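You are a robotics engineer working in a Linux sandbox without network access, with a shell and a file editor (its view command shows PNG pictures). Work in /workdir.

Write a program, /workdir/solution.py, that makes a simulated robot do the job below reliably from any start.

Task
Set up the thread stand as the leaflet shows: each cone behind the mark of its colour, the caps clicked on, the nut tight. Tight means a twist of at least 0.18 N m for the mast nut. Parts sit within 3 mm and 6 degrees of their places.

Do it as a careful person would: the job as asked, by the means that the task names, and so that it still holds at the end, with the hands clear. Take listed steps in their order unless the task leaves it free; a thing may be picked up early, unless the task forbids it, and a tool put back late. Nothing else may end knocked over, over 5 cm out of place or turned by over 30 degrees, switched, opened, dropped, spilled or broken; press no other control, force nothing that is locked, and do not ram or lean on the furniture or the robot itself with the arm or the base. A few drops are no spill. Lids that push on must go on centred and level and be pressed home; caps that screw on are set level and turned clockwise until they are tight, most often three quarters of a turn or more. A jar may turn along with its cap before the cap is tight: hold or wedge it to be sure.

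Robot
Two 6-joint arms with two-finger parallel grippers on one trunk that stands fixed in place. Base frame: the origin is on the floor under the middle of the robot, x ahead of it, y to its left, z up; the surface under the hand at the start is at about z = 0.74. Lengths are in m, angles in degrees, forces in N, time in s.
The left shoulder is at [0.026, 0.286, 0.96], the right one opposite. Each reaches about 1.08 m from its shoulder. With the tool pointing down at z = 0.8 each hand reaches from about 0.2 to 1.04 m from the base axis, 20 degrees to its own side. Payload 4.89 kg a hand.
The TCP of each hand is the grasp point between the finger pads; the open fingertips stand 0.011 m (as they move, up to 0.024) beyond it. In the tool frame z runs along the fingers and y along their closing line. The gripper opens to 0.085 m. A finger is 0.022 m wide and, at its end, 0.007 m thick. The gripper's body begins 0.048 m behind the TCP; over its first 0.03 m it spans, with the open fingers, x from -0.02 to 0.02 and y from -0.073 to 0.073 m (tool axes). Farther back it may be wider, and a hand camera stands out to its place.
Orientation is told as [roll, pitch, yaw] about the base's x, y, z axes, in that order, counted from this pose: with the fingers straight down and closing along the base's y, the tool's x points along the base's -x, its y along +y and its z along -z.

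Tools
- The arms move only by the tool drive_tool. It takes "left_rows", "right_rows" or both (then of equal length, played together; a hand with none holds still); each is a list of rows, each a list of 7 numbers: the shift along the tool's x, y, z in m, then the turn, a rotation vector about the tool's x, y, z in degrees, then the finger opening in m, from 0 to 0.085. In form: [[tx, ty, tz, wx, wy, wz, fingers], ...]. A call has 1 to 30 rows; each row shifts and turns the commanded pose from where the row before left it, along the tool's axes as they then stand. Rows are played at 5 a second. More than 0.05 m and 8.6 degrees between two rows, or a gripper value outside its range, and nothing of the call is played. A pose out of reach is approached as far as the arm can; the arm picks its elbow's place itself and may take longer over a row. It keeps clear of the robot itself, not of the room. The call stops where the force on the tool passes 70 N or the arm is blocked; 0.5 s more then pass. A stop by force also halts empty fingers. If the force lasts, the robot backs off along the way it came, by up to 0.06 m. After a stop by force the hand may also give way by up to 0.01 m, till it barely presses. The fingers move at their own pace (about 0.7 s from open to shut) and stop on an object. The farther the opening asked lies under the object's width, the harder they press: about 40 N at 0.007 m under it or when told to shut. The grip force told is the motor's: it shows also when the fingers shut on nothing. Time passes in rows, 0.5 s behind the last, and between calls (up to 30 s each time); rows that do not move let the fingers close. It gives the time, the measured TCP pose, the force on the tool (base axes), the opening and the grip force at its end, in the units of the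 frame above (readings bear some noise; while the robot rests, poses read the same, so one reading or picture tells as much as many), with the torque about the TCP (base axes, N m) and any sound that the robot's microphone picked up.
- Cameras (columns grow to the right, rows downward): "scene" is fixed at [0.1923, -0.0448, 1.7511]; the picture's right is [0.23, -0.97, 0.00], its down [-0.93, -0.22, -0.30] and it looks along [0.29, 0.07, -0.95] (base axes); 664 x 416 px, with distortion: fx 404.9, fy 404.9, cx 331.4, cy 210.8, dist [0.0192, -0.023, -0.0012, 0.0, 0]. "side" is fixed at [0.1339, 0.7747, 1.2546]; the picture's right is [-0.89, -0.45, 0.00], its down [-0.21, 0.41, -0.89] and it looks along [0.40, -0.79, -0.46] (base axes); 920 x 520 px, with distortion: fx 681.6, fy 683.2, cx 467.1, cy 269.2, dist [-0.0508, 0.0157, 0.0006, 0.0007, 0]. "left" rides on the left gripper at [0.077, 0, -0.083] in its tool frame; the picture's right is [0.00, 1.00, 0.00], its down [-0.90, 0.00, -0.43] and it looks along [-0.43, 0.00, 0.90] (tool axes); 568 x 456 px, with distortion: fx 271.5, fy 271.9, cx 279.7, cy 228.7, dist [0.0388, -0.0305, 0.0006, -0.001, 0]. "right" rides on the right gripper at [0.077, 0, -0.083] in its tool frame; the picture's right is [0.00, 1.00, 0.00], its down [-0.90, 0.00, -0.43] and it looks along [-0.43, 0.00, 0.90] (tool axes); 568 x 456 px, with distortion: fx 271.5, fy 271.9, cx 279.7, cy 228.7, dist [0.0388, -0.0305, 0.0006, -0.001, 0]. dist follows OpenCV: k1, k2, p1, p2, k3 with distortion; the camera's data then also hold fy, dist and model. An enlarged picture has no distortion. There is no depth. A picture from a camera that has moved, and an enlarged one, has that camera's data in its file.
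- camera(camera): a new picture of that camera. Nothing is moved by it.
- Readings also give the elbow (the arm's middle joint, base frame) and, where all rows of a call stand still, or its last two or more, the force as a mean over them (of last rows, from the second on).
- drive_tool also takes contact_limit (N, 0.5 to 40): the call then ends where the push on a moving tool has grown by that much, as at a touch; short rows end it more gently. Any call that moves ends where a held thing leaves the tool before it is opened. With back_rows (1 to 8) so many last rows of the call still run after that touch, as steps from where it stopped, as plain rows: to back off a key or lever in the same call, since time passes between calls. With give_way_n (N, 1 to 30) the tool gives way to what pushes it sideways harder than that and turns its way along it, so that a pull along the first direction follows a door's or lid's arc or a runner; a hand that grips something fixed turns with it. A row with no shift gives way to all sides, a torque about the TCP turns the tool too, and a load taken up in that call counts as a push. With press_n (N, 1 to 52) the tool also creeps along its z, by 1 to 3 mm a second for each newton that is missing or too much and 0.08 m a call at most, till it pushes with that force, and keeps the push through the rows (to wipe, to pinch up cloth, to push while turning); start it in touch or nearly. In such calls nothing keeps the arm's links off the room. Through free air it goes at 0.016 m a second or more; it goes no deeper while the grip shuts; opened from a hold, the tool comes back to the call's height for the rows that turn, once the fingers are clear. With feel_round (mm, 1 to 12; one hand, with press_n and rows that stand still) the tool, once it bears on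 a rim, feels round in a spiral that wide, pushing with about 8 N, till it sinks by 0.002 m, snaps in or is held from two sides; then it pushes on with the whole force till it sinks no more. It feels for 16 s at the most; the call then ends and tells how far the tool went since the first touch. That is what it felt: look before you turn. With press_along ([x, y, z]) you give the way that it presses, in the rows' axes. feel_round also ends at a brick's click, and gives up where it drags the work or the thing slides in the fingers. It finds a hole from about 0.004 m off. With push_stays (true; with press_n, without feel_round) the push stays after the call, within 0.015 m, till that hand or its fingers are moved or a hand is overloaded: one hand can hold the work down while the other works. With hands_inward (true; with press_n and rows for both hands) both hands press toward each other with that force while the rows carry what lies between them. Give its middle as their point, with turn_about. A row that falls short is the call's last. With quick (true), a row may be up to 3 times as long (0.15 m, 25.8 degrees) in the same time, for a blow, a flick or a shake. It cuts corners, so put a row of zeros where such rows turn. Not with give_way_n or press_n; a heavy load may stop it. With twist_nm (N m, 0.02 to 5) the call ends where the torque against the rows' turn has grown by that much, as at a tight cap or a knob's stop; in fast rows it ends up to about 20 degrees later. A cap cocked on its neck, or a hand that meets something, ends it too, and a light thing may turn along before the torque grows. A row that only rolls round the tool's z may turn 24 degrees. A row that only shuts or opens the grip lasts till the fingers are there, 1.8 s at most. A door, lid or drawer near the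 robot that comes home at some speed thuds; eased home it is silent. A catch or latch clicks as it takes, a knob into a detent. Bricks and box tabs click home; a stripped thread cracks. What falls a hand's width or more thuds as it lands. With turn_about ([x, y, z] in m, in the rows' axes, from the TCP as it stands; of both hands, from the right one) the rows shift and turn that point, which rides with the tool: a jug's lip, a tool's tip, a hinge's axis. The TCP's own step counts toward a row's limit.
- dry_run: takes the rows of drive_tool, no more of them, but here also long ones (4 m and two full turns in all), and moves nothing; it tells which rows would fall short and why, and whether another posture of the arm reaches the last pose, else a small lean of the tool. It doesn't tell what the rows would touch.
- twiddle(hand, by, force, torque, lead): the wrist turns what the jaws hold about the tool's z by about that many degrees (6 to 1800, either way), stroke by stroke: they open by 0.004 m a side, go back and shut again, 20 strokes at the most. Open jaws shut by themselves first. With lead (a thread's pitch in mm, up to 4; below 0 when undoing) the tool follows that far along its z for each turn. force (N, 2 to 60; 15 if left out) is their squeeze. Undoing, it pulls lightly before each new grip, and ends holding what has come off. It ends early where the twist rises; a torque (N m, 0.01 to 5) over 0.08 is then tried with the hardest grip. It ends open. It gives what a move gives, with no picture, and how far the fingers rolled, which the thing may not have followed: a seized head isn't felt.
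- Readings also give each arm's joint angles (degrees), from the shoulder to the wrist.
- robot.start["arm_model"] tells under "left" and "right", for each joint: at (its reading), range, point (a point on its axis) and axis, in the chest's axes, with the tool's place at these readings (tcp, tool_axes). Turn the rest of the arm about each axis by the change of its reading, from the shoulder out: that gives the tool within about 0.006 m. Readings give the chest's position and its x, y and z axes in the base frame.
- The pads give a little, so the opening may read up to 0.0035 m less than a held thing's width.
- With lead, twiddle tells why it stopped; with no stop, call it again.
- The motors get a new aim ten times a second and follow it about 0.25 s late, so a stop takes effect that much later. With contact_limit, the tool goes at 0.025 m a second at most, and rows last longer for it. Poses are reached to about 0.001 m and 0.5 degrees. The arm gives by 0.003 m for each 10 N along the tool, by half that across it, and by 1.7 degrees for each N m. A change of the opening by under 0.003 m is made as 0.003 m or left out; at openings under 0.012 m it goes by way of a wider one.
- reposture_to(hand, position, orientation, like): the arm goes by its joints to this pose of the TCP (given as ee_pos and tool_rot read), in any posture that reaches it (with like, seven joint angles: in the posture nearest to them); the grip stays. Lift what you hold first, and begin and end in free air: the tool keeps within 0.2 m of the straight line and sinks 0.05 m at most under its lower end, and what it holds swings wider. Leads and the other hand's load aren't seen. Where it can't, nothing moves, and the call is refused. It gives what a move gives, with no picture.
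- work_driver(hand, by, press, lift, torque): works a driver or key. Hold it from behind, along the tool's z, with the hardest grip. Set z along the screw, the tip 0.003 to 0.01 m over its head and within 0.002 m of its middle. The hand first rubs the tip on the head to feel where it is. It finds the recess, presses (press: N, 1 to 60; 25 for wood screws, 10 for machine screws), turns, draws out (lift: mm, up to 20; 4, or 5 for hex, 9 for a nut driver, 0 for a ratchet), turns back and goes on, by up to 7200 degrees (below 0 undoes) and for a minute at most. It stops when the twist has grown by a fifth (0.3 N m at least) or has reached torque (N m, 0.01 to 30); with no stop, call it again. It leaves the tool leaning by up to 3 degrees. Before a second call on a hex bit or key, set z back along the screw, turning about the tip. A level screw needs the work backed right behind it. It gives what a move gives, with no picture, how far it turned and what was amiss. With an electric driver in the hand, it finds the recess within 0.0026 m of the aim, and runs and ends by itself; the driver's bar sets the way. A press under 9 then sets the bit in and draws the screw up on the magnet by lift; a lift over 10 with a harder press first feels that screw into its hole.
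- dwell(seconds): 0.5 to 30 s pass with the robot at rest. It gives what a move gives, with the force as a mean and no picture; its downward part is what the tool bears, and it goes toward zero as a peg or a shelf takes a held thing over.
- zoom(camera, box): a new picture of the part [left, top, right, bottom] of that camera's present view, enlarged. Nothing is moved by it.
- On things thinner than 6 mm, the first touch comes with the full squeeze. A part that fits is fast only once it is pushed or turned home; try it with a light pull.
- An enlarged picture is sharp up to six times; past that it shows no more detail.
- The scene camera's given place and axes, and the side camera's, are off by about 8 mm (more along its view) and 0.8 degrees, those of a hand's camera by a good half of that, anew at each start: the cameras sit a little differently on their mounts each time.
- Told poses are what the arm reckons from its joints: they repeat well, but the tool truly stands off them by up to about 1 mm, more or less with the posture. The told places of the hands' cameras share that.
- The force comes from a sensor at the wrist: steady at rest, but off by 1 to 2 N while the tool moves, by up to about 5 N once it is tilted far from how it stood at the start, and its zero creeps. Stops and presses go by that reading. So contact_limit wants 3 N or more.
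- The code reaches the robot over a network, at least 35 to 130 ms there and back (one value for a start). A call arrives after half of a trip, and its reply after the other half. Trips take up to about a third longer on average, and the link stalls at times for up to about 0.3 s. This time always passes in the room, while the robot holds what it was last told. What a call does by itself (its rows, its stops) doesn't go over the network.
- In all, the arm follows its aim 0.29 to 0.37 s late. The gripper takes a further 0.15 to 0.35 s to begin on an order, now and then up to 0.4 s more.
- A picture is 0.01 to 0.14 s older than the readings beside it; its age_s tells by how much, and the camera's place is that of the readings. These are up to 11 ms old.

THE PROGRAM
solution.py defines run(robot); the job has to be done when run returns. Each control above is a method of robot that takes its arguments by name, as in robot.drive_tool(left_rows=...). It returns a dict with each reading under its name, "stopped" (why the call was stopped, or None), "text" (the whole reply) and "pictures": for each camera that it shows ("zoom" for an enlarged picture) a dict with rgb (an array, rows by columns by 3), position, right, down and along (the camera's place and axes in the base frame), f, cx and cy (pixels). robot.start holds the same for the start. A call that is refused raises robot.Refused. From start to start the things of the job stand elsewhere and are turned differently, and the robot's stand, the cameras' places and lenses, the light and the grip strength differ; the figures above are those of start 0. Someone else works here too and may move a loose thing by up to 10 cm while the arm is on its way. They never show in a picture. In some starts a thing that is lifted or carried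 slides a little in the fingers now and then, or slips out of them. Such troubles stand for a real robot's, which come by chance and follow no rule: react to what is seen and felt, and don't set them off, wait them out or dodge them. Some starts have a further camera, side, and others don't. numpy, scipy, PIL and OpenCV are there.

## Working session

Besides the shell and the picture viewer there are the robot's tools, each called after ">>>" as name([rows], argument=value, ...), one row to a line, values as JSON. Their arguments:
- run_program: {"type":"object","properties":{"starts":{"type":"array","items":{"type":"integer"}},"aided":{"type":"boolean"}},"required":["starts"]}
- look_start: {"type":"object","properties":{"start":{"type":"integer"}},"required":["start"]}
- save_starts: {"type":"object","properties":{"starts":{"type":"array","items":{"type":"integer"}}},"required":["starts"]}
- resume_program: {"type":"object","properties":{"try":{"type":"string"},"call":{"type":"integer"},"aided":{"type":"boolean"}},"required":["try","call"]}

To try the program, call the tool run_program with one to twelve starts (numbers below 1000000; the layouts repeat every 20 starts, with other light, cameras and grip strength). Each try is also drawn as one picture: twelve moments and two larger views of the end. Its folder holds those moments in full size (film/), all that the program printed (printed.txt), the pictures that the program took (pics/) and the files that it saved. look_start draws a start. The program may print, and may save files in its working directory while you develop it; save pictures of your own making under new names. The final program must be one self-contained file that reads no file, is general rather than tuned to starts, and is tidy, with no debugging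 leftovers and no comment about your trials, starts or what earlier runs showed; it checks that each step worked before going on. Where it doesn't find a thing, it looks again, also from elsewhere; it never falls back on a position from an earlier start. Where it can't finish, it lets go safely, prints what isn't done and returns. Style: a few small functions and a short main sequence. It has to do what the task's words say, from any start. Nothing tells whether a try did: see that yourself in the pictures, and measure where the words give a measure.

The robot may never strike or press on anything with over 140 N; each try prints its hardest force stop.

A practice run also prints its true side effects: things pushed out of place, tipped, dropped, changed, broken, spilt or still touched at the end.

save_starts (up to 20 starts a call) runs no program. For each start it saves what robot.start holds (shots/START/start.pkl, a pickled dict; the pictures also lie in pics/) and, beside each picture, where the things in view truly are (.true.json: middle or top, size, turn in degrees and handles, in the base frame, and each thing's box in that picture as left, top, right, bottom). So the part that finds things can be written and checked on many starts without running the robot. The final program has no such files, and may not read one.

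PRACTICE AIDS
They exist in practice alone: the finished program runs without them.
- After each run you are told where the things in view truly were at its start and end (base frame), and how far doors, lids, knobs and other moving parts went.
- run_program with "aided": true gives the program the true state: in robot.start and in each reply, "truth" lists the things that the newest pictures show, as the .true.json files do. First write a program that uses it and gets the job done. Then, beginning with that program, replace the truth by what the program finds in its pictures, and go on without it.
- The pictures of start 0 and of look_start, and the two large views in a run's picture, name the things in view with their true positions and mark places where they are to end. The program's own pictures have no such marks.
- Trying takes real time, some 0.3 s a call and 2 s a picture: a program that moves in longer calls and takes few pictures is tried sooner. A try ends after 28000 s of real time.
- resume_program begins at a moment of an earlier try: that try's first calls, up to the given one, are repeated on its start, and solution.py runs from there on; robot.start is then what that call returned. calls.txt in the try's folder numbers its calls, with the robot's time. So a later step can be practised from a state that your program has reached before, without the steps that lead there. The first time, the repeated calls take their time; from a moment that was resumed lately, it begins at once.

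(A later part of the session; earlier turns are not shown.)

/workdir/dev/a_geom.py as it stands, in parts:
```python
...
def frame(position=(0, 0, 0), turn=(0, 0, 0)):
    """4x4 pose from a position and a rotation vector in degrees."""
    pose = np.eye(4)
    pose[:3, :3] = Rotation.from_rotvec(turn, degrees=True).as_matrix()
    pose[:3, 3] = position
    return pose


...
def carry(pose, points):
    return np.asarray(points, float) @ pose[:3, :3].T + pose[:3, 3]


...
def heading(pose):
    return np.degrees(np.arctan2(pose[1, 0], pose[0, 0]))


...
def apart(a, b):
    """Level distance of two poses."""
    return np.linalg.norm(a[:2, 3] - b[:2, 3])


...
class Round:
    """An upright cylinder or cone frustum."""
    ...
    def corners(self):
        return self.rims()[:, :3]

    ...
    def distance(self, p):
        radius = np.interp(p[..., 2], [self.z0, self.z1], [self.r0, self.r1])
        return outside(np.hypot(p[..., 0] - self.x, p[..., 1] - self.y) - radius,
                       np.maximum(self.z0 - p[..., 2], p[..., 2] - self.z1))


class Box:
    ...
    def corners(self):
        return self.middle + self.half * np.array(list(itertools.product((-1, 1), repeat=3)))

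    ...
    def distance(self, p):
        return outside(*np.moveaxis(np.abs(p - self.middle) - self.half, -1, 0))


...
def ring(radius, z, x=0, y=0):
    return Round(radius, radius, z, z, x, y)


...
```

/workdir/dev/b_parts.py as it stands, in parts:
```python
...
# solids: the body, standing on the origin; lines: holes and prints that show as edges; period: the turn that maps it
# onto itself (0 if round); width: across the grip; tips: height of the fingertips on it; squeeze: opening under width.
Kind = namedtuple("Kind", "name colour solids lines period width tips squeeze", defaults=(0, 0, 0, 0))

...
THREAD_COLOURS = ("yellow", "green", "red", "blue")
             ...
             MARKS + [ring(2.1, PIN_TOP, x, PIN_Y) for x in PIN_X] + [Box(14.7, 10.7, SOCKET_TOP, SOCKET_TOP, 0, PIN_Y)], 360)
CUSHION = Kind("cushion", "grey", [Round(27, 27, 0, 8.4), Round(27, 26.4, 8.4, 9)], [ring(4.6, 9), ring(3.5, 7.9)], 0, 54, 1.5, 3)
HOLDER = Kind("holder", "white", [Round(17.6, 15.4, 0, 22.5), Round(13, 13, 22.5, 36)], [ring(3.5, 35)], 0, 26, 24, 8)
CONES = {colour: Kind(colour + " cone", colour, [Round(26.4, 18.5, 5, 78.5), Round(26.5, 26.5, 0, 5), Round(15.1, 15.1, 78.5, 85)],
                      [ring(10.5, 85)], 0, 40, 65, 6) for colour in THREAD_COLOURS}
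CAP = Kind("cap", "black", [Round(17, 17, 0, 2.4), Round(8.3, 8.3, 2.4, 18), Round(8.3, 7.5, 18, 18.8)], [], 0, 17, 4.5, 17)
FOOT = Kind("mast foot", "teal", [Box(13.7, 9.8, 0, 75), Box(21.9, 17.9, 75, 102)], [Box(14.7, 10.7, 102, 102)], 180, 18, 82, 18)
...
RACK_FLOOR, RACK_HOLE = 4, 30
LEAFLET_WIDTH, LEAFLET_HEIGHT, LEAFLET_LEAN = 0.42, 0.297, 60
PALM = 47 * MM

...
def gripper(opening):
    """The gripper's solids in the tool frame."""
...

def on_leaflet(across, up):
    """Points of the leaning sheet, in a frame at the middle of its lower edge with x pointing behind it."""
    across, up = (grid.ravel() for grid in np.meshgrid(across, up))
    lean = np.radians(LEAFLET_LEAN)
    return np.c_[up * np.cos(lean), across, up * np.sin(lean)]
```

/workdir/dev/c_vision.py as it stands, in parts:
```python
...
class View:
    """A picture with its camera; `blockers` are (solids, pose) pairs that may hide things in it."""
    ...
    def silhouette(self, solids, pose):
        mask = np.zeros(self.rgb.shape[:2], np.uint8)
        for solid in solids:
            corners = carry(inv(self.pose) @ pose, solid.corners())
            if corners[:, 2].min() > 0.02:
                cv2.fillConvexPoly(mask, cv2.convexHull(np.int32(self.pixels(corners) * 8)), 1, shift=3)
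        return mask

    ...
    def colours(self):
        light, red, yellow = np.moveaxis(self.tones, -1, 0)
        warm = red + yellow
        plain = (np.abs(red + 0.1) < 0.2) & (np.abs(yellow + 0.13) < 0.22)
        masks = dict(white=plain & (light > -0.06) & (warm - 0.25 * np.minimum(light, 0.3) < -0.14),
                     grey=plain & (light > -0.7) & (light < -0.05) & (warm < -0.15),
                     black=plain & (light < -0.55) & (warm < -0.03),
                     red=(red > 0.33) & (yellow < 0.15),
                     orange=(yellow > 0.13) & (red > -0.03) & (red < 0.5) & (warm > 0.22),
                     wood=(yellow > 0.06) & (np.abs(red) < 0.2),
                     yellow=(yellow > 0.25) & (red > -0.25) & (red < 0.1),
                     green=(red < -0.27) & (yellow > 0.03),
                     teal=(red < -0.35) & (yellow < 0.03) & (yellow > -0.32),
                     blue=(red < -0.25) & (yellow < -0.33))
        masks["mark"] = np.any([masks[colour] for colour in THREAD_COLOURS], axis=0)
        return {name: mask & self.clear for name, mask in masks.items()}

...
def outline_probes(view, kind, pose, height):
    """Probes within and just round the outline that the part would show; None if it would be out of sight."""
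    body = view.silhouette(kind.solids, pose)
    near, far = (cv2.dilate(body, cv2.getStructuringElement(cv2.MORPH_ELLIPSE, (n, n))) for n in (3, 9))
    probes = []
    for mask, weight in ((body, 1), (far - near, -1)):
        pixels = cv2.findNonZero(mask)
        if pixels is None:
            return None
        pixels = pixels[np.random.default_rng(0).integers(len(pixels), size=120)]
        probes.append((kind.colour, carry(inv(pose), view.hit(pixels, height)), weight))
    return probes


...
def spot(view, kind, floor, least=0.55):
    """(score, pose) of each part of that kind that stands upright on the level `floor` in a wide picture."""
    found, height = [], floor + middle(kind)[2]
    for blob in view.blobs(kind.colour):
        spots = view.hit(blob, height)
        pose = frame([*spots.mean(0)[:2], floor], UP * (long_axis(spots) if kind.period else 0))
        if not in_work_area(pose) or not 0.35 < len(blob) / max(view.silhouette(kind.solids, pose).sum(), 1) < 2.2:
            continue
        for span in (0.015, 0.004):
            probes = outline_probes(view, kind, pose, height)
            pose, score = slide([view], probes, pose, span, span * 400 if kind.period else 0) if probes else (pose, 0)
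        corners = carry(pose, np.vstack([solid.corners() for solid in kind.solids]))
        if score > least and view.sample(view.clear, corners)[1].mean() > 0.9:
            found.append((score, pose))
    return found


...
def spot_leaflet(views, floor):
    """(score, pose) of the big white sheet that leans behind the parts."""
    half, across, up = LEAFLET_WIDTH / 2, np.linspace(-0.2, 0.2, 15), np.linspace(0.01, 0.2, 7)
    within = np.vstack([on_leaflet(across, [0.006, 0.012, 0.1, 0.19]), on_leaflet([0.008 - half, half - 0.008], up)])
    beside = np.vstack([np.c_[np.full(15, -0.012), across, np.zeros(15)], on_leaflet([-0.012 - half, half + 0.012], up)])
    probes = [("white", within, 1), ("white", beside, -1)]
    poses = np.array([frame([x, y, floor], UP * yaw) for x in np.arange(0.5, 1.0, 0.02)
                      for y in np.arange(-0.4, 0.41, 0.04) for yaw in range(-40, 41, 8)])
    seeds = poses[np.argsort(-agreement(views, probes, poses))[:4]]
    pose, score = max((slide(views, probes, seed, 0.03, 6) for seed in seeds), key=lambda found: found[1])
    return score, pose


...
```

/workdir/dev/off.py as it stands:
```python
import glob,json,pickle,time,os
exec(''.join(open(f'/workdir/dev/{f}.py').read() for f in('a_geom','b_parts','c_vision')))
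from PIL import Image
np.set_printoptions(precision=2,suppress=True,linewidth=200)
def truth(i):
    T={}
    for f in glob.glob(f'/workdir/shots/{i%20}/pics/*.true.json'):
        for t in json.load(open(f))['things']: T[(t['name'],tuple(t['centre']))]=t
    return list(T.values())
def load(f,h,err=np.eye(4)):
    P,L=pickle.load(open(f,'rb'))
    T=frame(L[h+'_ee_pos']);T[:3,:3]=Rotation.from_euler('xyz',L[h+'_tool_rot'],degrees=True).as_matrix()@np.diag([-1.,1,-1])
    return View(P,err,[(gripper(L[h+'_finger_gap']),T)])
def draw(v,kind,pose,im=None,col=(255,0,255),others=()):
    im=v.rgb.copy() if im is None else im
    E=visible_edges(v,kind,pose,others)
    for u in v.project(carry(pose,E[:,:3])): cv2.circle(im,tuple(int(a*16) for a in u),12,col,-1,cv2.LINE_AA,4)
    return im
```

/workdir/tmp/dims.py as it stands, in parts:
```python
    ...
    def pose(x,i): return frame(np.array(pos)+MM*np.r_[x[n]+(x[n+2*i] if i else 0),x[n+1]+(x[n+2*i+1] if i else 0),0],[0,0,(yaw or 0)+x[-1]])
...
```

View /workdir/tmp/a.png

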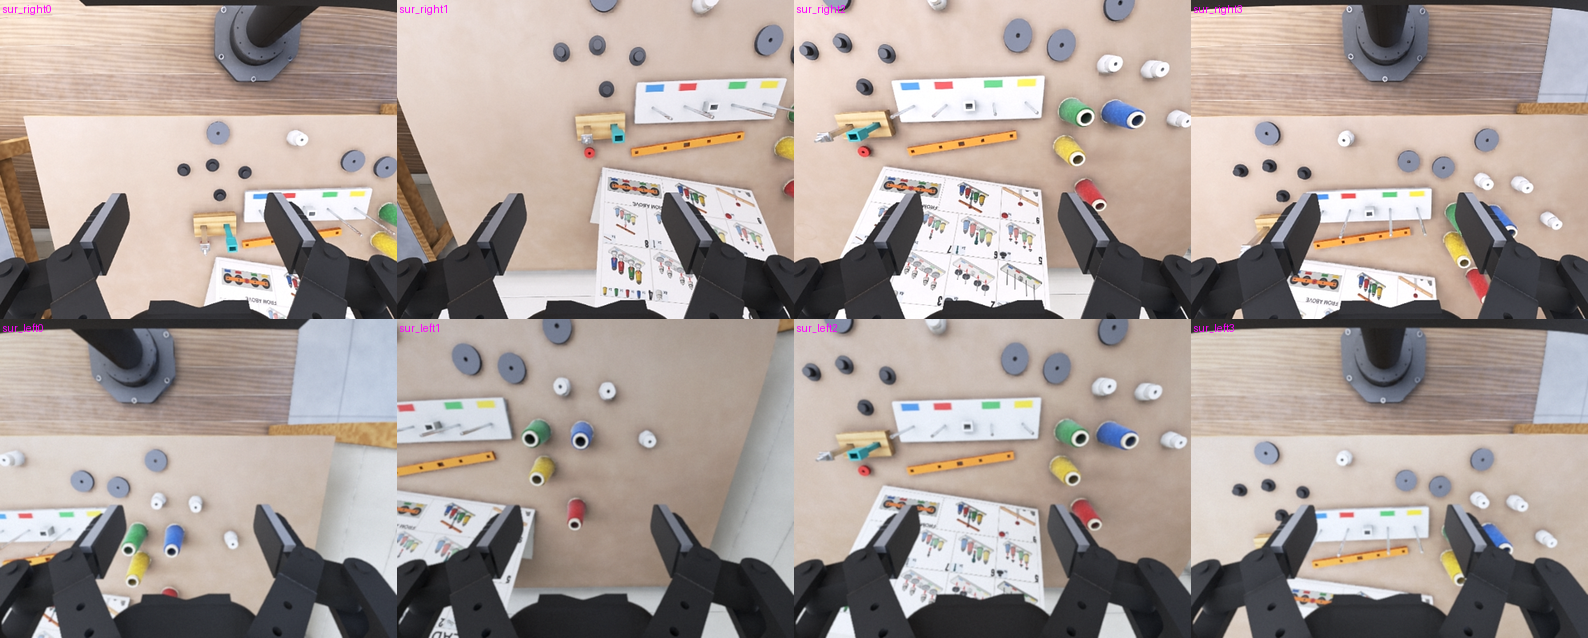

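```bash
cd /workdir && cat > tmp/t2.py <<'EOF'
exec(open('/workdir/dev/off.py').read())
import sys
CAL=pickle.load(open('tmp/cal.pkl','rb'))
KINDS=[CUSHION,HOLDER,*CONES.values(),CAP,NUT,BAR,FOOT]
NAME={'cushion':'cone cushion','holder':'cone holder','guide bar':'thread guide bar','mast foot':'mast foot'}
for d in sorted(glob.glob('runs/006_start*')):
    i=int(d.split('start')[1]);T=truth(i)
    t0=time.time()
    V=[load(f'{d}/sur_{h}{k}.pkl',h,CAL[i,h][0]) for h in('left','right') for k in range(4)]
    s,leaf=spot_leaflet(V,.74)
    print(i,'leaf',round(s,2),leaf[:2,3],round(heading(leaf)),round(time.time()-t0,1))
    for K in KINDS:
        F=[(s,p,j) for j,v in enumerate(V) for s,p in spot(v,K,.744 if K is FOOT else .74)]
        G=[]
        for s,p,j in sorted(F,key=lambda f:-f[0]):
            for g in G:
                if apart(g[0][1],p)<.02: g.append((s,p,j));break
            else:G.append([(s,p,j)])
        nm=NAME.get(K.name,'thread cone' if 'cone' in K.name else None)
        out=[]
        for g in G:
            p=g[0][1]
            e=min([np.linalg.norm(np.array(t['centre'][:2])-p[:2,3]) for t in T if t['name']==nm],default=-1)
            out.append(f"{len(g)}x{g[0][0]:.2f}"+(f"({e*1000:.0f})" if 0<=e<.012 else f"[{p[0,3]:.2f},{p[1,3]:.2f}]"+('' if e<0 else '!')))
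        print('   ',K.name[:6],*out,end=';')
    print(round(time.time()-t0,1))
EOF
python3 tmp/t2.py
```

```text
20 leaf 0.81 [ 0.81 -0.07] -9 0.9
    cushio 3x0.94(6) 6x0.93(4) 8x0.93(3) 3x0.91(4);    holder 4x0.96(2) 6x0.95(1) 6x0.94(2) 3x0.83(2) 1x0.58[0.66,0.27]!;    yellow 3x0.66(2);    green  2x0.63(1);    red co;    blue c 3x0.60[0.62,0.28]!;    cap 3x0.88[0.50,-0.29] 4x0.85[0.52,-0.21] 6x0.84[0.51,-0.36] 4x0.82[0.58,-0.27];    nut 3x0.92[0.73,-0.31] 2x0.66[0.83,0.26] 3x0.61[0.58,-0.09];    guide  4x1.00(2);    mast f 4x0.86(6);3.1
21 leaf 0.98 [ 0.73 -0.09] -5 0.8
    cushio 5x0.95(4) 3x0.94(4) 4x0.94(1) 3x0.91(0) 2x0.66[0.20,0.06]! 1x0.61[0.25,0.14]!;    holder 4x0.98(2) 3x0.97(3) 3x0.96(4) 4x0.93(2) 1x0.59[0.56,-0.25]!;    yellow 3x0.72(5);    green  5x0.73(2);    red co 3x0.67(5);    blue c 2x0.67[0.46,0.35]!;    cap 4x0.84[0.49,-0.18] 5x0.84[0.48,-0.32] 3x0.82[0.43,-0.17] 3x0.81[0.41,-0.29];    nut 6x0.95[0.63,-0.15] 1x0.66[0.63,0.36] 4x0.62[0.49,-0.03];    guide  1x0.99(2);    mast f 4x0.86(0);3.0
23 leaf 0.92 [ 0.74 -0.06] 13 0.8
    cushio 6x0.97(1) 3x0.93(1) 3x0.92(4) 1x0.86(5);    holder 5x0.99(1) 4x0.97(1) 6x0.92(1) 3x0.87(1);    yellow 3x0.68(6);    green  5x0.62(3);    red co 3x0.63[0.65,0.25]!;    blue c 1x0.57(5);    cap 3x0.83[0.41,-0.33] 3x0.83[0.42,-0.28] 3x0.82[0.42,-0.39] 3x0.62[0.35,-0.32];    nut 4x0.94[0.66,-0.32] 1x0.72[0.66,0.24] 2x0.60[0.55,-0.12];    guide  3x1.00(3);    mast f 4x0.83(2);2.9
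26 leaf 0.86 [ 0.69 -0.04] 3 0.8
    cushio 8x0.95(3) 3x0.95(1) 3x0.92(1) 1x0.88(1) 2x0.66[0.21,-0.06]! 1x0.64[0.21,0.06]!;    holder 4x0.97(3) 6x0.96(4) 3x0.90(1) 3x0.90(3);    yellow 4x0.71(3);    green  1x0.57(1);    red co 1x0.59(6);    blue c 4x0.62(5);    cap 3x0.78[0.40,-0.28] 3x0.78[0.43,-0.38];    nut 4x0.94[0.67,-0.28] 1x0.59[0.59,0.22] 3x0.59[0.43,-0.12];    guide  3x0.99(1);    mast f 4x0.85(5);2.9
28 leaf 0.99 [ 0.79 -0.1 ] 15 0.7
    cushio 8x0.97(2) 3x0.97(1) 7x0.97(2) 3x0.91(2);    holder 6x0.97(4) 6x0.96(2) 6x0.95(3) 3x0.94(2);    yellow 4x0.70[0.68,0.21]!;    green  6x0.65(2);    red co 2x0.68[0.77,0.21]! 1x0.62(7);    blue c 3x0.60(8);    cap 3x0.90[0.49,-0.22] 3x0.88[0.41,-0.26] 4x0.88[0.50,-0.38] 6x0.86[0.53,-0.28];    nut 4x0.94[0.68,-0.32] 2x0.59[0.63,0.01];    guide  3x1.00(3);    mast f 6x0.83(3);3.0
30 leaf 0.95 [ 0.75 -0.05] -4 0.8
    cushio 3x0.97(1) 6x0.95(3) 3x0.95(2) 3x0.93(5) 1x0.62[0.19,0.06]! 1x0.57[0.20,-0.07]! 1x0.56[0.25,-0.14]!;    holder 4x1.00(1) 7x0.99(2) 3x0.97(2) 3x0.95(5) 1x0.58[0.55,-0.32]! 1x0.56[0.59,0.31]!;    yellow 2x0.63(8);    green ;    red co 3x0.63(8);    blue c 4x0.71(10);    cap 3x0.88[0.43,-0.21] 3x0.86[0.46,-0.27] 3x0.81[0.40,-0.29] 3x0.80[0.42,-0.36];    nut 6x0.94[0.53,-0.15];    guide  1x0.99(3) 1x0.82[0.33,-0.21]!;    mast f 6x0.91(5);2.7
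32 leaf 0.93 [ 0.84 -0.07] 6 0.8
    cushio 3x0.98(2) 4x0.97(3) 3x0.94(2) 3x0.93(2);    holder 6x0.98(2) 3x0.98(6) 5x0.97(4) 4x0.97(1);    yellow 3x0.72(9) 1x0.68[0.72,0.20]!;    green  2x0.62(9);    red co 3x0.68[0.71,0.28]!;    blue c 2x0.68(9);    cap 4x0.93[0.60,-0.26] 5x0.88[0.50,-0.27] 6x0.87[0.59,-0.32] 3x0.84[0.43,-0.33];    nut 3x0.93[0.73,-0.23] 2x0.61[0.74,0.02];    guide  5x1.00(4);    mast f 4x0.85(2);3.1
33 leaf 0.92 [0.84 0.15] 2 0.8
    cushio 6x0.95(3) 6x0.95(3) 6x0.95(2) 6x0.93(6);    holder 7x0.99(5) 6x0.97(8) 4x0.92(3) 4x0.90(8);    yellow 4x0.70(10);    green  3x0.68(5);    red co 4x0.68(10);    blue c 3x0.68(6);    cap 6x0.87[0.59,-0.13] 4x0.87[0.59,-0.19] 4x0.81[0.67,-0.33] 4x0.81[0.52,-0.28];    nut 6x0.94[0.88,-0.10] 2x0.57[0.64,-0.03];    guide  2x0.99(3) 1x0.60[0.41,0.66]!;    mast f 4x0.76(2);3.2
35 leaf 0.93 [ 0.82 -0.06] 1 0.8
    cushio 4x0.94(4) 6x0.94(1) 6x0.94(0) 3x0.93(4) 1x0.68[0.33,0.30]!;    holder 3x0.97(4) 5x0.93(2) 3x0.92(2) 6x0.90(2);    yellow 5x0.67(3);    green  2x0.61(4);    red co 4x0.67(2);    blue c 3x0.66[0.63,0.24]!;    cap 4x0.90[0.71,-0.21] 6x0.88[0.57,-0.36] 4x0.87[0.55,-0.43] 3x0.87[0.51,-0.29];    nut 6x0.92[0.77,-0.18] 5x0.62[0.55,-0.14];    guide  3x1.00(2);    mast f 4x0.86(1);3.0
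36 leaf 0.84 [ 0.73 -0.11] -6 0.7
    cushio 7x0.95(3) 2x0.93(4) 4x0.88(4) 1x0.85(4) 1x0.68[0.24,0.13]! 1x0.66[0.24,-0.15]! 1x0.57[0.20,-0.06]!;    holder 7x1.00(3) 7x0.99(3) 5x0.97(2) 4x0.92(2);    yellow 3x0.66[0.62,0.12]!;    green  1x0.60(4);    red co 1x0.62[0.61,0.23]! 1x0.61(8);    blue c 2x0.57(9);    cap 5x0.80[0.54,-0.29] 3x0.73[0.40,-0.19] 2x0.73[0.39,-0.33];    nut 5x0.97[0.59,-0.28] 1x0.62[0.62,0.23];    guide  3x1.00(5);    mast f 4x0.81(2);2.4
37 leaf 0.99 [ 0.74 -0.13] -4 0.7
    cushio 4x0.98(1) 4x0.94(2) 3x0.93(3) 3x0.90(2) 1x0.73[0.20,0.06]! 1x0.64[0.24,0.15]! 2x0.63[0.20,-0.06]!;    holder 6x0.98(3) 7x0.96(3) 3x0.95(2) 3x0.94(0) 1x0.58[0.57,0.11]! 1x0.58[0.51,0.20]! 1x0.57[0.76,0.18]!;    yellow 3x0.73(2);    green  5x0.62(12);    red co 3x0.60(10);    blue c 1x0.57(4);    cap 3x0.78[0.43,-0.28] 3x0.76[0.44,-0.34] 3x0.75[0.41,-0.41] 1x0.73[0.47,-0.48];    nut 4x0.93[0.67,-0.30] 4x0.62[0.49,-0.18];    guide  2x1.00(2);    mast f 4x0.79(2);2.8
39 leaf 0.93 [0.67 0.  ] 3 0.8
    cushio 7x0.99(2) 3x0.94(1) 3x0.94(2) 1x0.93(3);    holder 7x0.99(1) 6x0.96(1) 3x0.95(3) 3x0.91(4);    yellow 2x0.66(5);    green  3x0.61(11);    red co 4x0.65(4);    blue c 4x0.63(3);    cap 3x0.87[0.43,-0.26] 3x0.87[0.37,-0.17] 3x0.82[0.37,-0.29];    nut 4x0.98[0.60,-0.23] 1x0.62[0.44,-0.08];    guide  3x0.98(1);    mast f 5x0.86(7);3.1
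```

```bash
cd /workdir && cat > tmp/t3.py <<'EOF'
exec(open('/workdir/dev/off.py').read())
import sys
CAL=pickle.load(open('tmp/cal.pkl','rb'))
rows=[]
for i,h,k in[(26,'right',0),(26,'right',1),(36,'right',0),(39,'right',0)]:
    v=load(f'runs/006_start{i}/sur_{h}{k}.pkl',h,CAL[i,h][0])
    m=np.zeros_like(v.rgb)
    for c,col in dict(white=(255,255,255),grey=(120,120,120),black=(255,0,255),red=(255,0,0),orange=(255,140,0),yellow=(255,255,0),green=(0,200,0),teal=(0,200,200),blue=(0,0,255)).items(): m[v.colours[c]]=col
    rows.append(np.vstack([v.rgb[:340],m[:340]]))
Image.fromarray(np.hstack(rows)).resize((1818,544)).save('tmp/a.png')
EOF
python3 tmp/t3.py
```

```text
(no output)
```

View /workdir/tmp/a.png

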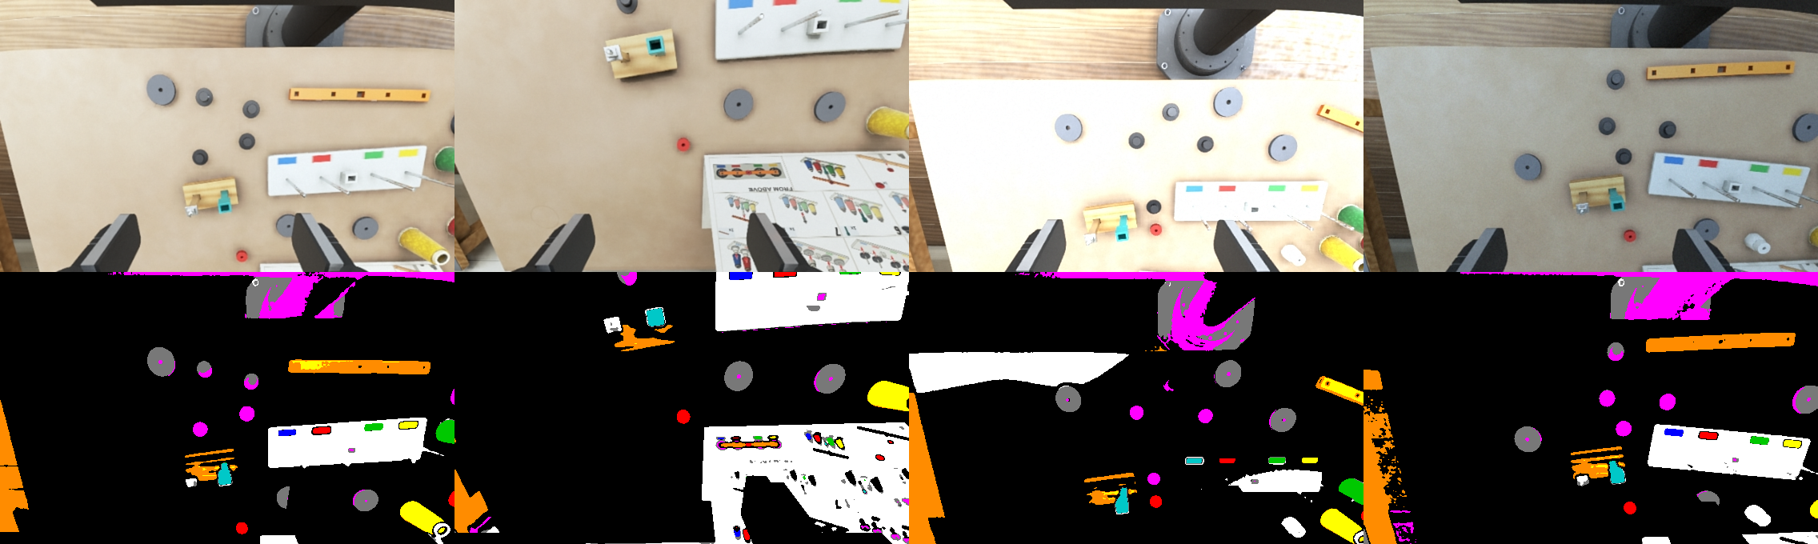

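```bash
cd /workdir && cat > tmp/t4.py <<'EOF'
exec(open('/workdir/dev/off.py').read())
S={'L':np.array([.06,.42]),'R':np.array([.06,-.42])}
for i in range(20):
    T=truth(i);B=[t for t in T if 'base' in t['name']][0];st=frame([*B['centre'][:2],.74],UP*B['yaw'])
    pins=carry(st,[[x*MM,.008,0] for x in PIN_X])[:,:2]
    d=lambda h,p:np.linalg.norm(np.array(p)[...,:2]-S[h],axis=-1)
    f=lambda n,h:np.sort([d(h,t['centre']) for t in T if n in t['name']])
    print(i,B['yaw'],'pinsL',d('L',pins),'R',d('R',pins),'conesL',f('thread cone','L')[-1].round(2),'R',f('thread cone','R'),'holdL',f('holder','L')[-1].round(2),'footR',f('foot','R'),'barR',f('bar','R'))
EOF
python3 tmp/t4.py; cat runs/005_start0/calls.txt | head -8; ls runs/005_start0 | head -50 | tr '\n' ' '
```

```text
0 -88.0 pinsL [0.65 0.69 0.76 0.81] R [0.74 0.7  0.65 0.62] conesL 0.8 R [0.83 0.89 0.91 1.03] holdL 0.63 footR [0.62] barR [0.74]
1 -90.0 pinsL [0.55 0.58 0.65 0.7 ] R [0.73 0.68 0.61 0.57] conesL 0.61 R [0.81 0.88 0.89 0.98] holdL 0.66 footR [0.54] barR [0.52]
2 -90.0 pinsL [0.48 0.51 0.58 0.63] R [0.74 0.69 0.61 0.56] conesL 0.58 R [0.82 0.89 0.96 1.  ] holdL 0.59 footR [0.52] barR [0.55]
3 -104.0 pinsL [0.69 0.71 0.76 0.8 ] R [0.74 0.68 0.61 0.56] conesL 0.63 R [0.7  0.78 0.81 0.9 ] holdL 0.57 footR [0.53] barR [0.37]
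4 -92.0 pinsL [0.57 0.6  0.65 0.7 ] R [0.79 0.74 0.66 0.62] conesL 0.62 R [0.81 0.89 0.94 1.  ] holdL 0.81 footR [0.61] barR [0.47]
5 -90.0 pinsL [0.52 0.56 0.63 0.68] R [0.74 0.69 0.61 0.57] conesL 0.6 R [0.83 0.84 0.9  0.95] holdL 0.53 footR [0.54] barR [0.54]
6 -87.0 pinsL [0.55 0.6  0.69 0.74] R [0.62 0.57 0.51 0.48] conesL 0.65 R [0.68 0.77 0.77 0.83] holdL 0.72 footR [0.46] barR [0.44]
7 -90.0 pinsL [0.64 0.68 0.75 0.8 ] R [0.72 0.67 0.61 0.58] conesL 0.7 R [0.79 0.84 0.89 0.96] holdL 0.54 footR [0.57] barR [0.47]
8 103.0 pinsL [0.82 0.76 0.68 0.62] R [0.62 0.64 0.68 0.71] conesL 0.76 R [0.68 0.84 0.88 0.96] holdL 0.58 footR [0.56] barR [0.49]
9 -82.0 pinsL [0.71 0.76 0.84 0.9 ] R [0.68 0.65 0.62 0.61] conesL 0.7 R [0.65 0.73 0.78 0.88] holdL 0.66 footR [0.52] barR [0.35]
10 174.0 pinsL [0.69 0.63 0.55 0.5 ] R [0.68 0.63 0.56 0.53] conesL 0.64 R [0.74 0.86 0.88 0.91] holdL 0.68 footR [0.52] barR [0.32]
11 -89.0 pinsL [0.61 0.64 0.71 0.76] R [0.76 0.71 0.65 0.61] conesL 0.67 R [0.86 0.91 0.93 1.03] holdL 0.45 footR [0.58] barR [0.62]
12 77.0 pinsL [0.83 0.8  0.76 0.74] R [0.66 0.71 0.78 0.83] conesL 0.72 R [0.8  0.9  0.91 0.96] holdL 0.81 footR [0.62] barR [0.57]
13 -88.0 pinsL [0.68 0.71 0.77 0.82] R [0.83 0.78 0.73 0.7 ] conesL 0.73 R [0.86 0.96 0.96 1.02] holdL 0.77 footR [0.69] barR [0.59]
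14 -87.0 pinsL [0.59 0.63 0.7  0.75] R [0.75 0.71 0.65 0.61] conesL 0.7 R [0.81 0.85 0.89 0.95] holdL 0.79 footR [0.59] barR [0.56]
15 -77.0 pinsL [0.63 0.68 0.77 0.83] R [0.68 0.64 0.61 0.59] conesL 0.73 R [0.81 0.88 0.88 0.96] holdL 0.84 footR [0.61] barR [0.41]
16 -90.0 pinsL [0.61 0.65 0.73 0.78] R [0.66 0.61 0.55 0.52] conesL 0.65 R [0.76 0.79 0.8  0.86] holdL 0.77 footR [0.5] barR [0.66]
17 -90.0 pinsL [0.64 0.68 0.76 0.82] R [0.63 0.58 0.53 0.5 ] conesL 0.71 R [0.69 0.75 0.78 0.87] holdL 0.78 footR [0.49] barR [0.51]
18 -91.0 pinsL [0.63 0.66 0.71 0.75] R [0.84 0.79 0.72 0.68] conesL 0.74 R [0.91 0.99 1.   1.11] holdL 0.67 footR [0.65] barR [0.62]
19 -95.0 pinsL [0.55 0.59 0.66 0.71] R [0.66 0.61 0.53 0.49] conesL 0.59 R [0.72 0.82 0.83 0.88] holdL 0.67 footR [0.46] barR [0.39]
1 2.6 s drive_tool
2 3.5 s drive_tool
3 4.9 s drive_tool
4 6.0 s drive_tool
5 7.7 s dwell
6 7.8 s zoom
7 9.1 s drive_tool
8 11.9 s drive_tool
bar0.pkl bar0.png bar1.pkl bar1.png bar2.pkl bar2.png calls.txt cap0.pkl cap0.png cap1.pkl cap1.png cap2.pkl cap2.png cone0.pkl cone0.png cone1.pkl cone1.png cone2.pkl cone2.png cushion0.pkl cushion0.png cushion1.pkl cushion1.png cushion2.pkl cushion2.png film film.png foot0.pkl foot0.png foot1.pkl foot1.png foot2.pkl foot2.png holder0.pkl holder0.png holder1.pkl holder1.png holder2.pkl holder2.png nut0.pkl nut0.png nut1.pkl nut1.png nut2.pkl nut2.png pics printed.txt rod0.pkl rod0.png rod1.pkl 
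```

```bash
cd /workdir && python3 - <<'EOF'
import re
p='dev/b_parts.py'; s=open(p).read()
s=s.replace('''# onto itself (0 if round); width: across the grip; tips: height of the fingertips on it; squeeze: opening under width.
Kind = namedtuple("Kind", "name colour solids lines period width tips squeeze", defaults=(0, 0, 0, 0))''',
'''# onto itself (0 if round); width: across the grip; tips: height of the fingertips on it; squeeze: opening under width;
# blank: those of its solids that lack its colour.
Kind = namedtuple("Kind", "name colour solids lines period width tips squeeze blank", defaults=(0, 0, 0, 0, ()))''')
s=s.replace('CUSHION = Kind("cushion", "grey"','CUSHION = Kind("cushion", "dark"').replace('Kind("cap", "black"','Kind("cap", "dark"')
s=s.replace('''CONES = {colour: Kind(colour + " cone", colour, [Round(26.4, 18.5, 5, 78.5), Round(26.5, 26.5, 0, 5), Round(15.1, 15.1, 78.5, 85)],
                      [ring(10.5, 85)], 0, 40, 65, 6) for colour in THREAD_COLOURS}''',
'''TUBE = Round(15.1, 15.1, 78.5, 85)
CONES = {colour: Kind(colour + " cone", colour, [Round(26.5, 26.5, 0, 5), Round(26.4, 18.5, 5, 78.5), TUBE],
                      [ring(10.5, 85)], 0, 40, 65, 4, [TUBE]) for colour in THREAD_COLOURS}''')
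s=s.replace('[ring(4.6, 9), ring(3.5, 7.9)], 0, 54, 1.5, 3)','[ring(4.6, 9), ring(3.5, 7.9)], 0, 54, 2, 4)')
s=s.replace('''LEAFLET_WIDTH, LEAFLET_HEIGHT, LEAFLET_LEAN = 0.42, 0.297, 60
''','''LEAFLET, LEAFLET_LEAN = Box(120, 420, 0, 297, 60), frame(turn=(0, 30, 0))
''')
s=s[:s.index('def on_leaflet')]+'''def sole(opening):
    """Points on the gripper's faces that lead the way down."""
    grid = MM * np.mgrid[-60:101:4, -80:81:4].reshape(2, -1).T
    faces = [(solid, np.c_[grid, np.full(len(grid), solid.corners()[:, 2].max())]) for solid in gripper(opening)]
    return np.vstack([face[solid.distance(face) < MM] for solid, face in faces] + [solid.corners() for solid, _ in faces])
'''
open(p,'w').write(s)
p='dev/c_vision.py'; s=open(p).read()
s=s.replace('''                     grey=plain & (light > -0.7) & (light < -0.05) & (warm < -0.15),
                     black=plain & (light < -0.55) & (warm < -0.03),
''','''                     dark=plain & ((light < -0.05) & (warm < -0.15) | (light < -0.33) & (warm < -0.02)),
''')
s=s.replace("body = view.silhouette(kind.solids, pose)\n","body = view.silhouette(kind.solids, pose) & ~view.silhouette(kind.blank, pose)\n")
s=s.replace('''    half, across, up = LEAFLET_WIDTH / 2, np.linspace(-0.2, 0.2, 15), np.linspace(0.01, 0.2, 7)
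''','''    def on_leaflet(ys, zs):
        return carry(LEAFLET_LEAN, [(0, y, z) for y in ys for z in zs])

    half, across, up = LEAFLET.half[1], np.linspace(-0.2, 0.2, 15), np.linspace(0.01, 0.2, 7)
''')
s=s.replace("for span in (0.015, 0.004):","for span in (0.02, 0.008, 0.003):")
open(p,'w').write(s)
EOF
sed -i 's/BAR,FOOT\]/BAR,FOOT,RACK]/; s/print(i,.leaf.*/V=[load(f"{d}\/sur_{h}{k}.pkl",h,CAL[i,h][0]) for h in("left","right") for k in range(4)];[v.blockers.append(([LEAFLET],leaf@LEAFLET_LEAN)) for v in V];print(i,end=" ")/' tmp/t2.py; python3 tmp/t2.py
```

```text
20     cushio 8x0.99(2) 6x0.98(3) 3x0.96(1) 3x0.93(6);    holder 4x0.94(2) 6x0.93(1) 6x0.93(0) 3x0.81(3);    yellow 4x0.84(7);    green  3x0.81(3);    red co 1x0.73(8);    blue c 3x0.77(4);    cap 6x0.97[0.52,-0.21] 6x0.96[0.50,-0.29] 4x0.95[0.58,-0.27] 6x0.92[0.51,-0.36];    nut 3x0.93[0.73,-0.31] 1x0.65[0.83,0.26] 3x0.62[0.58,-0.09];    guide  4x1.00(2);    mast f 4x0.83(3);    rack 4x0.88[0.66,-0.28] 1x0.72[0.75,0.17] 1x0.61[0.71,0.18];5.3
21     cushio 5x0.98(2) 3x0.98(1) 3x0.97(3) 4x0.95(3);    holder 4x1.00(4) 3x0.97(2) 3x0.95(2) 4x0.93(3);    yellow 4x0.85(1);    green  6x0.87(5);    red co 3x0.83(6);    blue c 2x0.82(6);    cap 6x0.98[0.48,-0.32] 6x0.97[0.49,-0.18] 3x0.93[0.41,-0.29] 3x0.93[0.42,-0.17] 1x0.57[0.48,0.38] 1x0.57[0.27,0.33];    nut 6x0.97[0.63,-0.15] 3x0.62[0.49,-0.03] 1x0.61[0.63,0.36];    guide  1x1.00(1);    mast f 4x0.90(0);    rack 4x0.90[0.56,-0.23] 3x0.62[0.65,0.25];4.7
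23     cushio 3x0.97(1) 3x0.96(1) 5x0.96(2) 1x0.94(0);    holder 5x1.00(1) 4x0.97(2) 6x0.91(1) 3x0.90(1);    yellow 4x0.82(3);    green  6x0.86(6);    red co 4x0.74(5);    blue c 5x0.78(7);    cap 3x0.92[0.42,-0.38] 3x0.92[0.41,-0.33] 3x0.91[0.42,-0.28] 3x0.89[0.35,-0.33];    nut 4x0.94[0.66,-0.32] 1x0.70[0.66,0.24] 2x0.60[0.55,-0.12];    guide  3x0.99(2);    mast f 4x0.86(0);    rack 4x0.89[0.58,-0.37];4.7
26     cushio 8x0.97(2) 3x0.97(0) 3x0.96(2) 1x0.93(3);    holder 4x0.98(2) 6x0.96(3) 3x0.93(3) 3x0.91(3) 1x0.57[0.45,0.17]!;    yellow 3x0.82(5);    green  3x0.80(8);    red co 3x0.76(7);    blue c 5x0.77(2);    cap 3x0.93[0.40,-0.28] 3x0.91[0.34,-0.27] 3x0.91[0.44,-0.38] 3x0.86[0.32,-0.36] 1x0.72[0.22,-0.12] 1x0.71[0.22,0.12];    nut 4x0.94[0.67,-0.28] 1x0.62[0.59,0.22] 2x0.57[0.43,-0.12];    guide  3x0.99(2);    mast f 4x0.79(9);    rack 4x0.87[0.51,-0.35];5.0
28     cushio 7x1.00(2) 8x0.99(2) 3x0.97(1) 3x0.95(4);    holder 6x0.98(3) 6x0.97(2) 3x0.96(1) 6x0.95(2) 1x0.57[0.60,0.29]!;    yellow 3x0.86(5);    green  6x0.82(6);    red co 4x0.81(9);    blue c 3x0.82(3);    cap 4x0.96[0.50,-0.38] 6x0.95[0.48,-0.22] 6x0.95[0.53,-0.28] 3x0.94[0.41,-0.26];    nut 4x0.94[0.68,-0.32] 2x0.58[0.63,0.01];    guide  3x1.00(0);    mast f 6x0.82(3);    rack 4x0.87[0.61,-0.33];5.4
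30     cushio 3x0.99(3) 3x0.99(2) 6x0.98(3) 3x0.98(3);    holder 4x1.00(2) 7x0.99(2) 3x0.96(2) 3x0.91(3) 1x0.64[0.55,-0.32]! 1x0.56[0.66,0.28]! 1x0.56[0.56,0.31]!;    yellow 3x0.84(7);    green  3x0.79(5);    red co 3x0.78(5);    blue c 5x0.79(5);    cap 3x0.94[0.43,-0.21] 6x0.93[0.46,-0.27] 3x0.90[0.40,-0.29] 3x0.88[0.41,-0.36] 2x0.66[0.64,-0.39] 1x0.58[0.61,-0.16];    nut 6x0.94[0.53,-0.15];    guide  2x0.97(2);    mast f 5x0.89(6);    rack 4x0.87[0.55,-0.29];4.4
32     cushio 4x1.00(2) 4x1.00(3) 3x0.98(1) 3x0.97(4);    holder 4x0.99(3) 5x0.98(2) 6x0.97(3) 3x0.97(2);    yellow 4x0.91(11);    green  3x0.88(6);    red co 4x0.78(4);    blue c 3x0.78(7);    cap 6x1.00[0.58,-0.32] 4x0.97[0.60,-0.26] 6x0.97[0.50,-0.27] 3x0.93[0.43,-0.33];    nut 3x0.96[0.73,-0.23] 1x0.65[0.74,0.02];    guide  5x1.00(2);    mast f 4x0.86(2);    rack 4x0.90[0.66,-0.29] 2x0.64[0.75,0.19];5.5
33     cushio 6x0.98(5) 6x0.98(4) 6x0.97(3) 6x0.97(2);    holder 6x0.98(5) 6x0.97(8) 3x0.93(4) 4x0.93(4);    yellow;    green  4x0.84(6);    red co 2x0.82(5);    blue c 4x0.81(10);    cap 6x0.93[0.59,-0.13] 4x0.93[0.60,-0.20] 4x0.92[0.67,-0.33] 6x0.92[0.52,-0.29] 1x0.59[0.58,0.12] 1x0.56[0.68,0.34];    nut 5x0.88[0.89,-0.10] 2x0.57[0.64,-0.03];    guide  2x1.00(3);    mast f 4x0.77(4);    rack 4x0.89[0.71,-0.22];5.0
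35     cushio 6x0.98(3) 3x0.98(2) 4x0.97(2) 6x0.97(3) 1x0.62[0.33,0.30]! 1x0.62[0.33,0.09]!;    holder 3x1.00(3) 3x0.95(1) 5x0.94(1) 6x0.91(5) 1x0.57[0.67,0.22]!;    yellow 4x0.87(5);    green  3x0.81(6);    red co 4x0.79(4);    blue c 4x0.78(6);    cap 6x0.97[0.51,-0.28] 4x0.96[0.71,-0.21] 4x0.95[0.55,-0.43] 6x0.95[0.57,-0.36] 1x0.58[0.73,-0.10];    nut 6x0.95[0.77,-0.18] 2x0.57[0.56,-0.14];    guide  3x1.00(2);    mast f 4x0.84(5);    rack 4x0.88[0.66,-0.34] 1x0.57[0.73,0.15];5.2
36     cushio 7x0.99(4) 2x0.96(3) 4x0.93(4) 1x0.91(2);    holder 7x1.00(3) 6x0.99(3) 5x0.97(2) 4x0.93(2);    yellow 5x0.80(5);    green  3x0.78(6);    red co 3x0.72(5);    blue c 5x0.74(3);    cap 6x0.93[0.54,-0.29] 3x0.88[0.40,-0.19] 3x0.87[0.39,-0.33] 3x0.86[0.34,-0.26] 1x0.62[0.33,-0.15];    nut 5x0.97[0.60,-0.28] 1x0.66[0.62,0.23] 1x0.57[0.49,-0.14];    guide  3x1.00(3);    mast f 4x0.82(1);    rack 3x0.83[0.56,-0.39] 2x0.68[0.64,0.13];4.7
37     cushio 4x0.99(2) 4x0.96(2) 3x0.95(4) 3x0.94(3);    holder 6x0.99(3) 3x0.96(1) 3x0.95(2) 7x0.93(4) 1x0.59[0.53,0.11]! 2x0.58[0.57,0.11]!;    yellow 6x0.82(5);    green  6x0.85(5);    red co 4x0.77(1);    blue c 3x0.72(4);    cap 3x0.93[0.41,-0.41] 5x0.93[0.44,-0.34] 3x0.88[0.43,-0.28] 2x0.86[0.47,-0.47] 2x0.67[0.43,-0.01];    nut 4x0.93[0.67,-0.30] 3x0.60[0.49,-0.19];    guide  2x1.00(3);    mast f 4x0.79(4);    rack 4x0.90[0.55,-0.39] 2x0.64[0.64,0.11] 1x0.62[0.26,0.16];5.4
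39     cushio 7x1.00(1) 3x1.00(0) 1x0.97(2) 3x0.96(1);    holder 7x0.99(2) 6x0.98(1) 3x0.97(2) 3x0.90(2) 1x0.57[0.49,-0.35]!;    yellow 3x0.87(2);    green  3x0.87(3);    red co 4x0.80(1);    blue c 5x0.84(2);    cap 3x0.95[0.43,-0.26] 3x0.94[0.28,-0.28] 3x0.94[0.37,-0.17] 3x0.93[0.37,-0.29] 2x0.58[0.47,0.29];    nut 4x0.98[0.60,-0.23] 2x0.64[0.44,-0.08];    guide  3x1.00(2);    mast f 5x0.85(1);    rack 5x0.87[0.50,-0.31];4.8
```

```bash
cd /workdir && cat > tmp/t3.py <<'EOF'
exec(open('/workdir/dev/off.py').read())
CAL=pickle.load(open('tmp/cal.pkl','rb'))
i=33
V=[load(f'runs/006_start{i}/sur_{h}{k}.pkl',h,CAL[i,h][0]) for h in('left','right') for k in range(4)]
s,leaf=spot_leaflet(V,.74)
rows=[]
for v in V[1:3]:
    v=View(dict(rgb=v.rgb,f=v.focal[0],fy=v.focal[1],cx=v.centre[0]+.5,cy=v.centre[1]+.5,dist=v.dist,position=v.eye,right=v.pose[:3,0],down=v.pose[:3,1],along=v.pose[:3,2]),np.eye(4),v.blockers+[([LEAFLET],leaf@LEAFLET_LEAN)])
    im=v.rgb.copy();im[~v.clear]=im[~v.clear]//2+[100,0,0];rows.append(im)
Image.fromarray(np.hstack(rows)).save('tmp/a.png')
EOF
python3 tmp/t3.py
```

```text
(no output)
```

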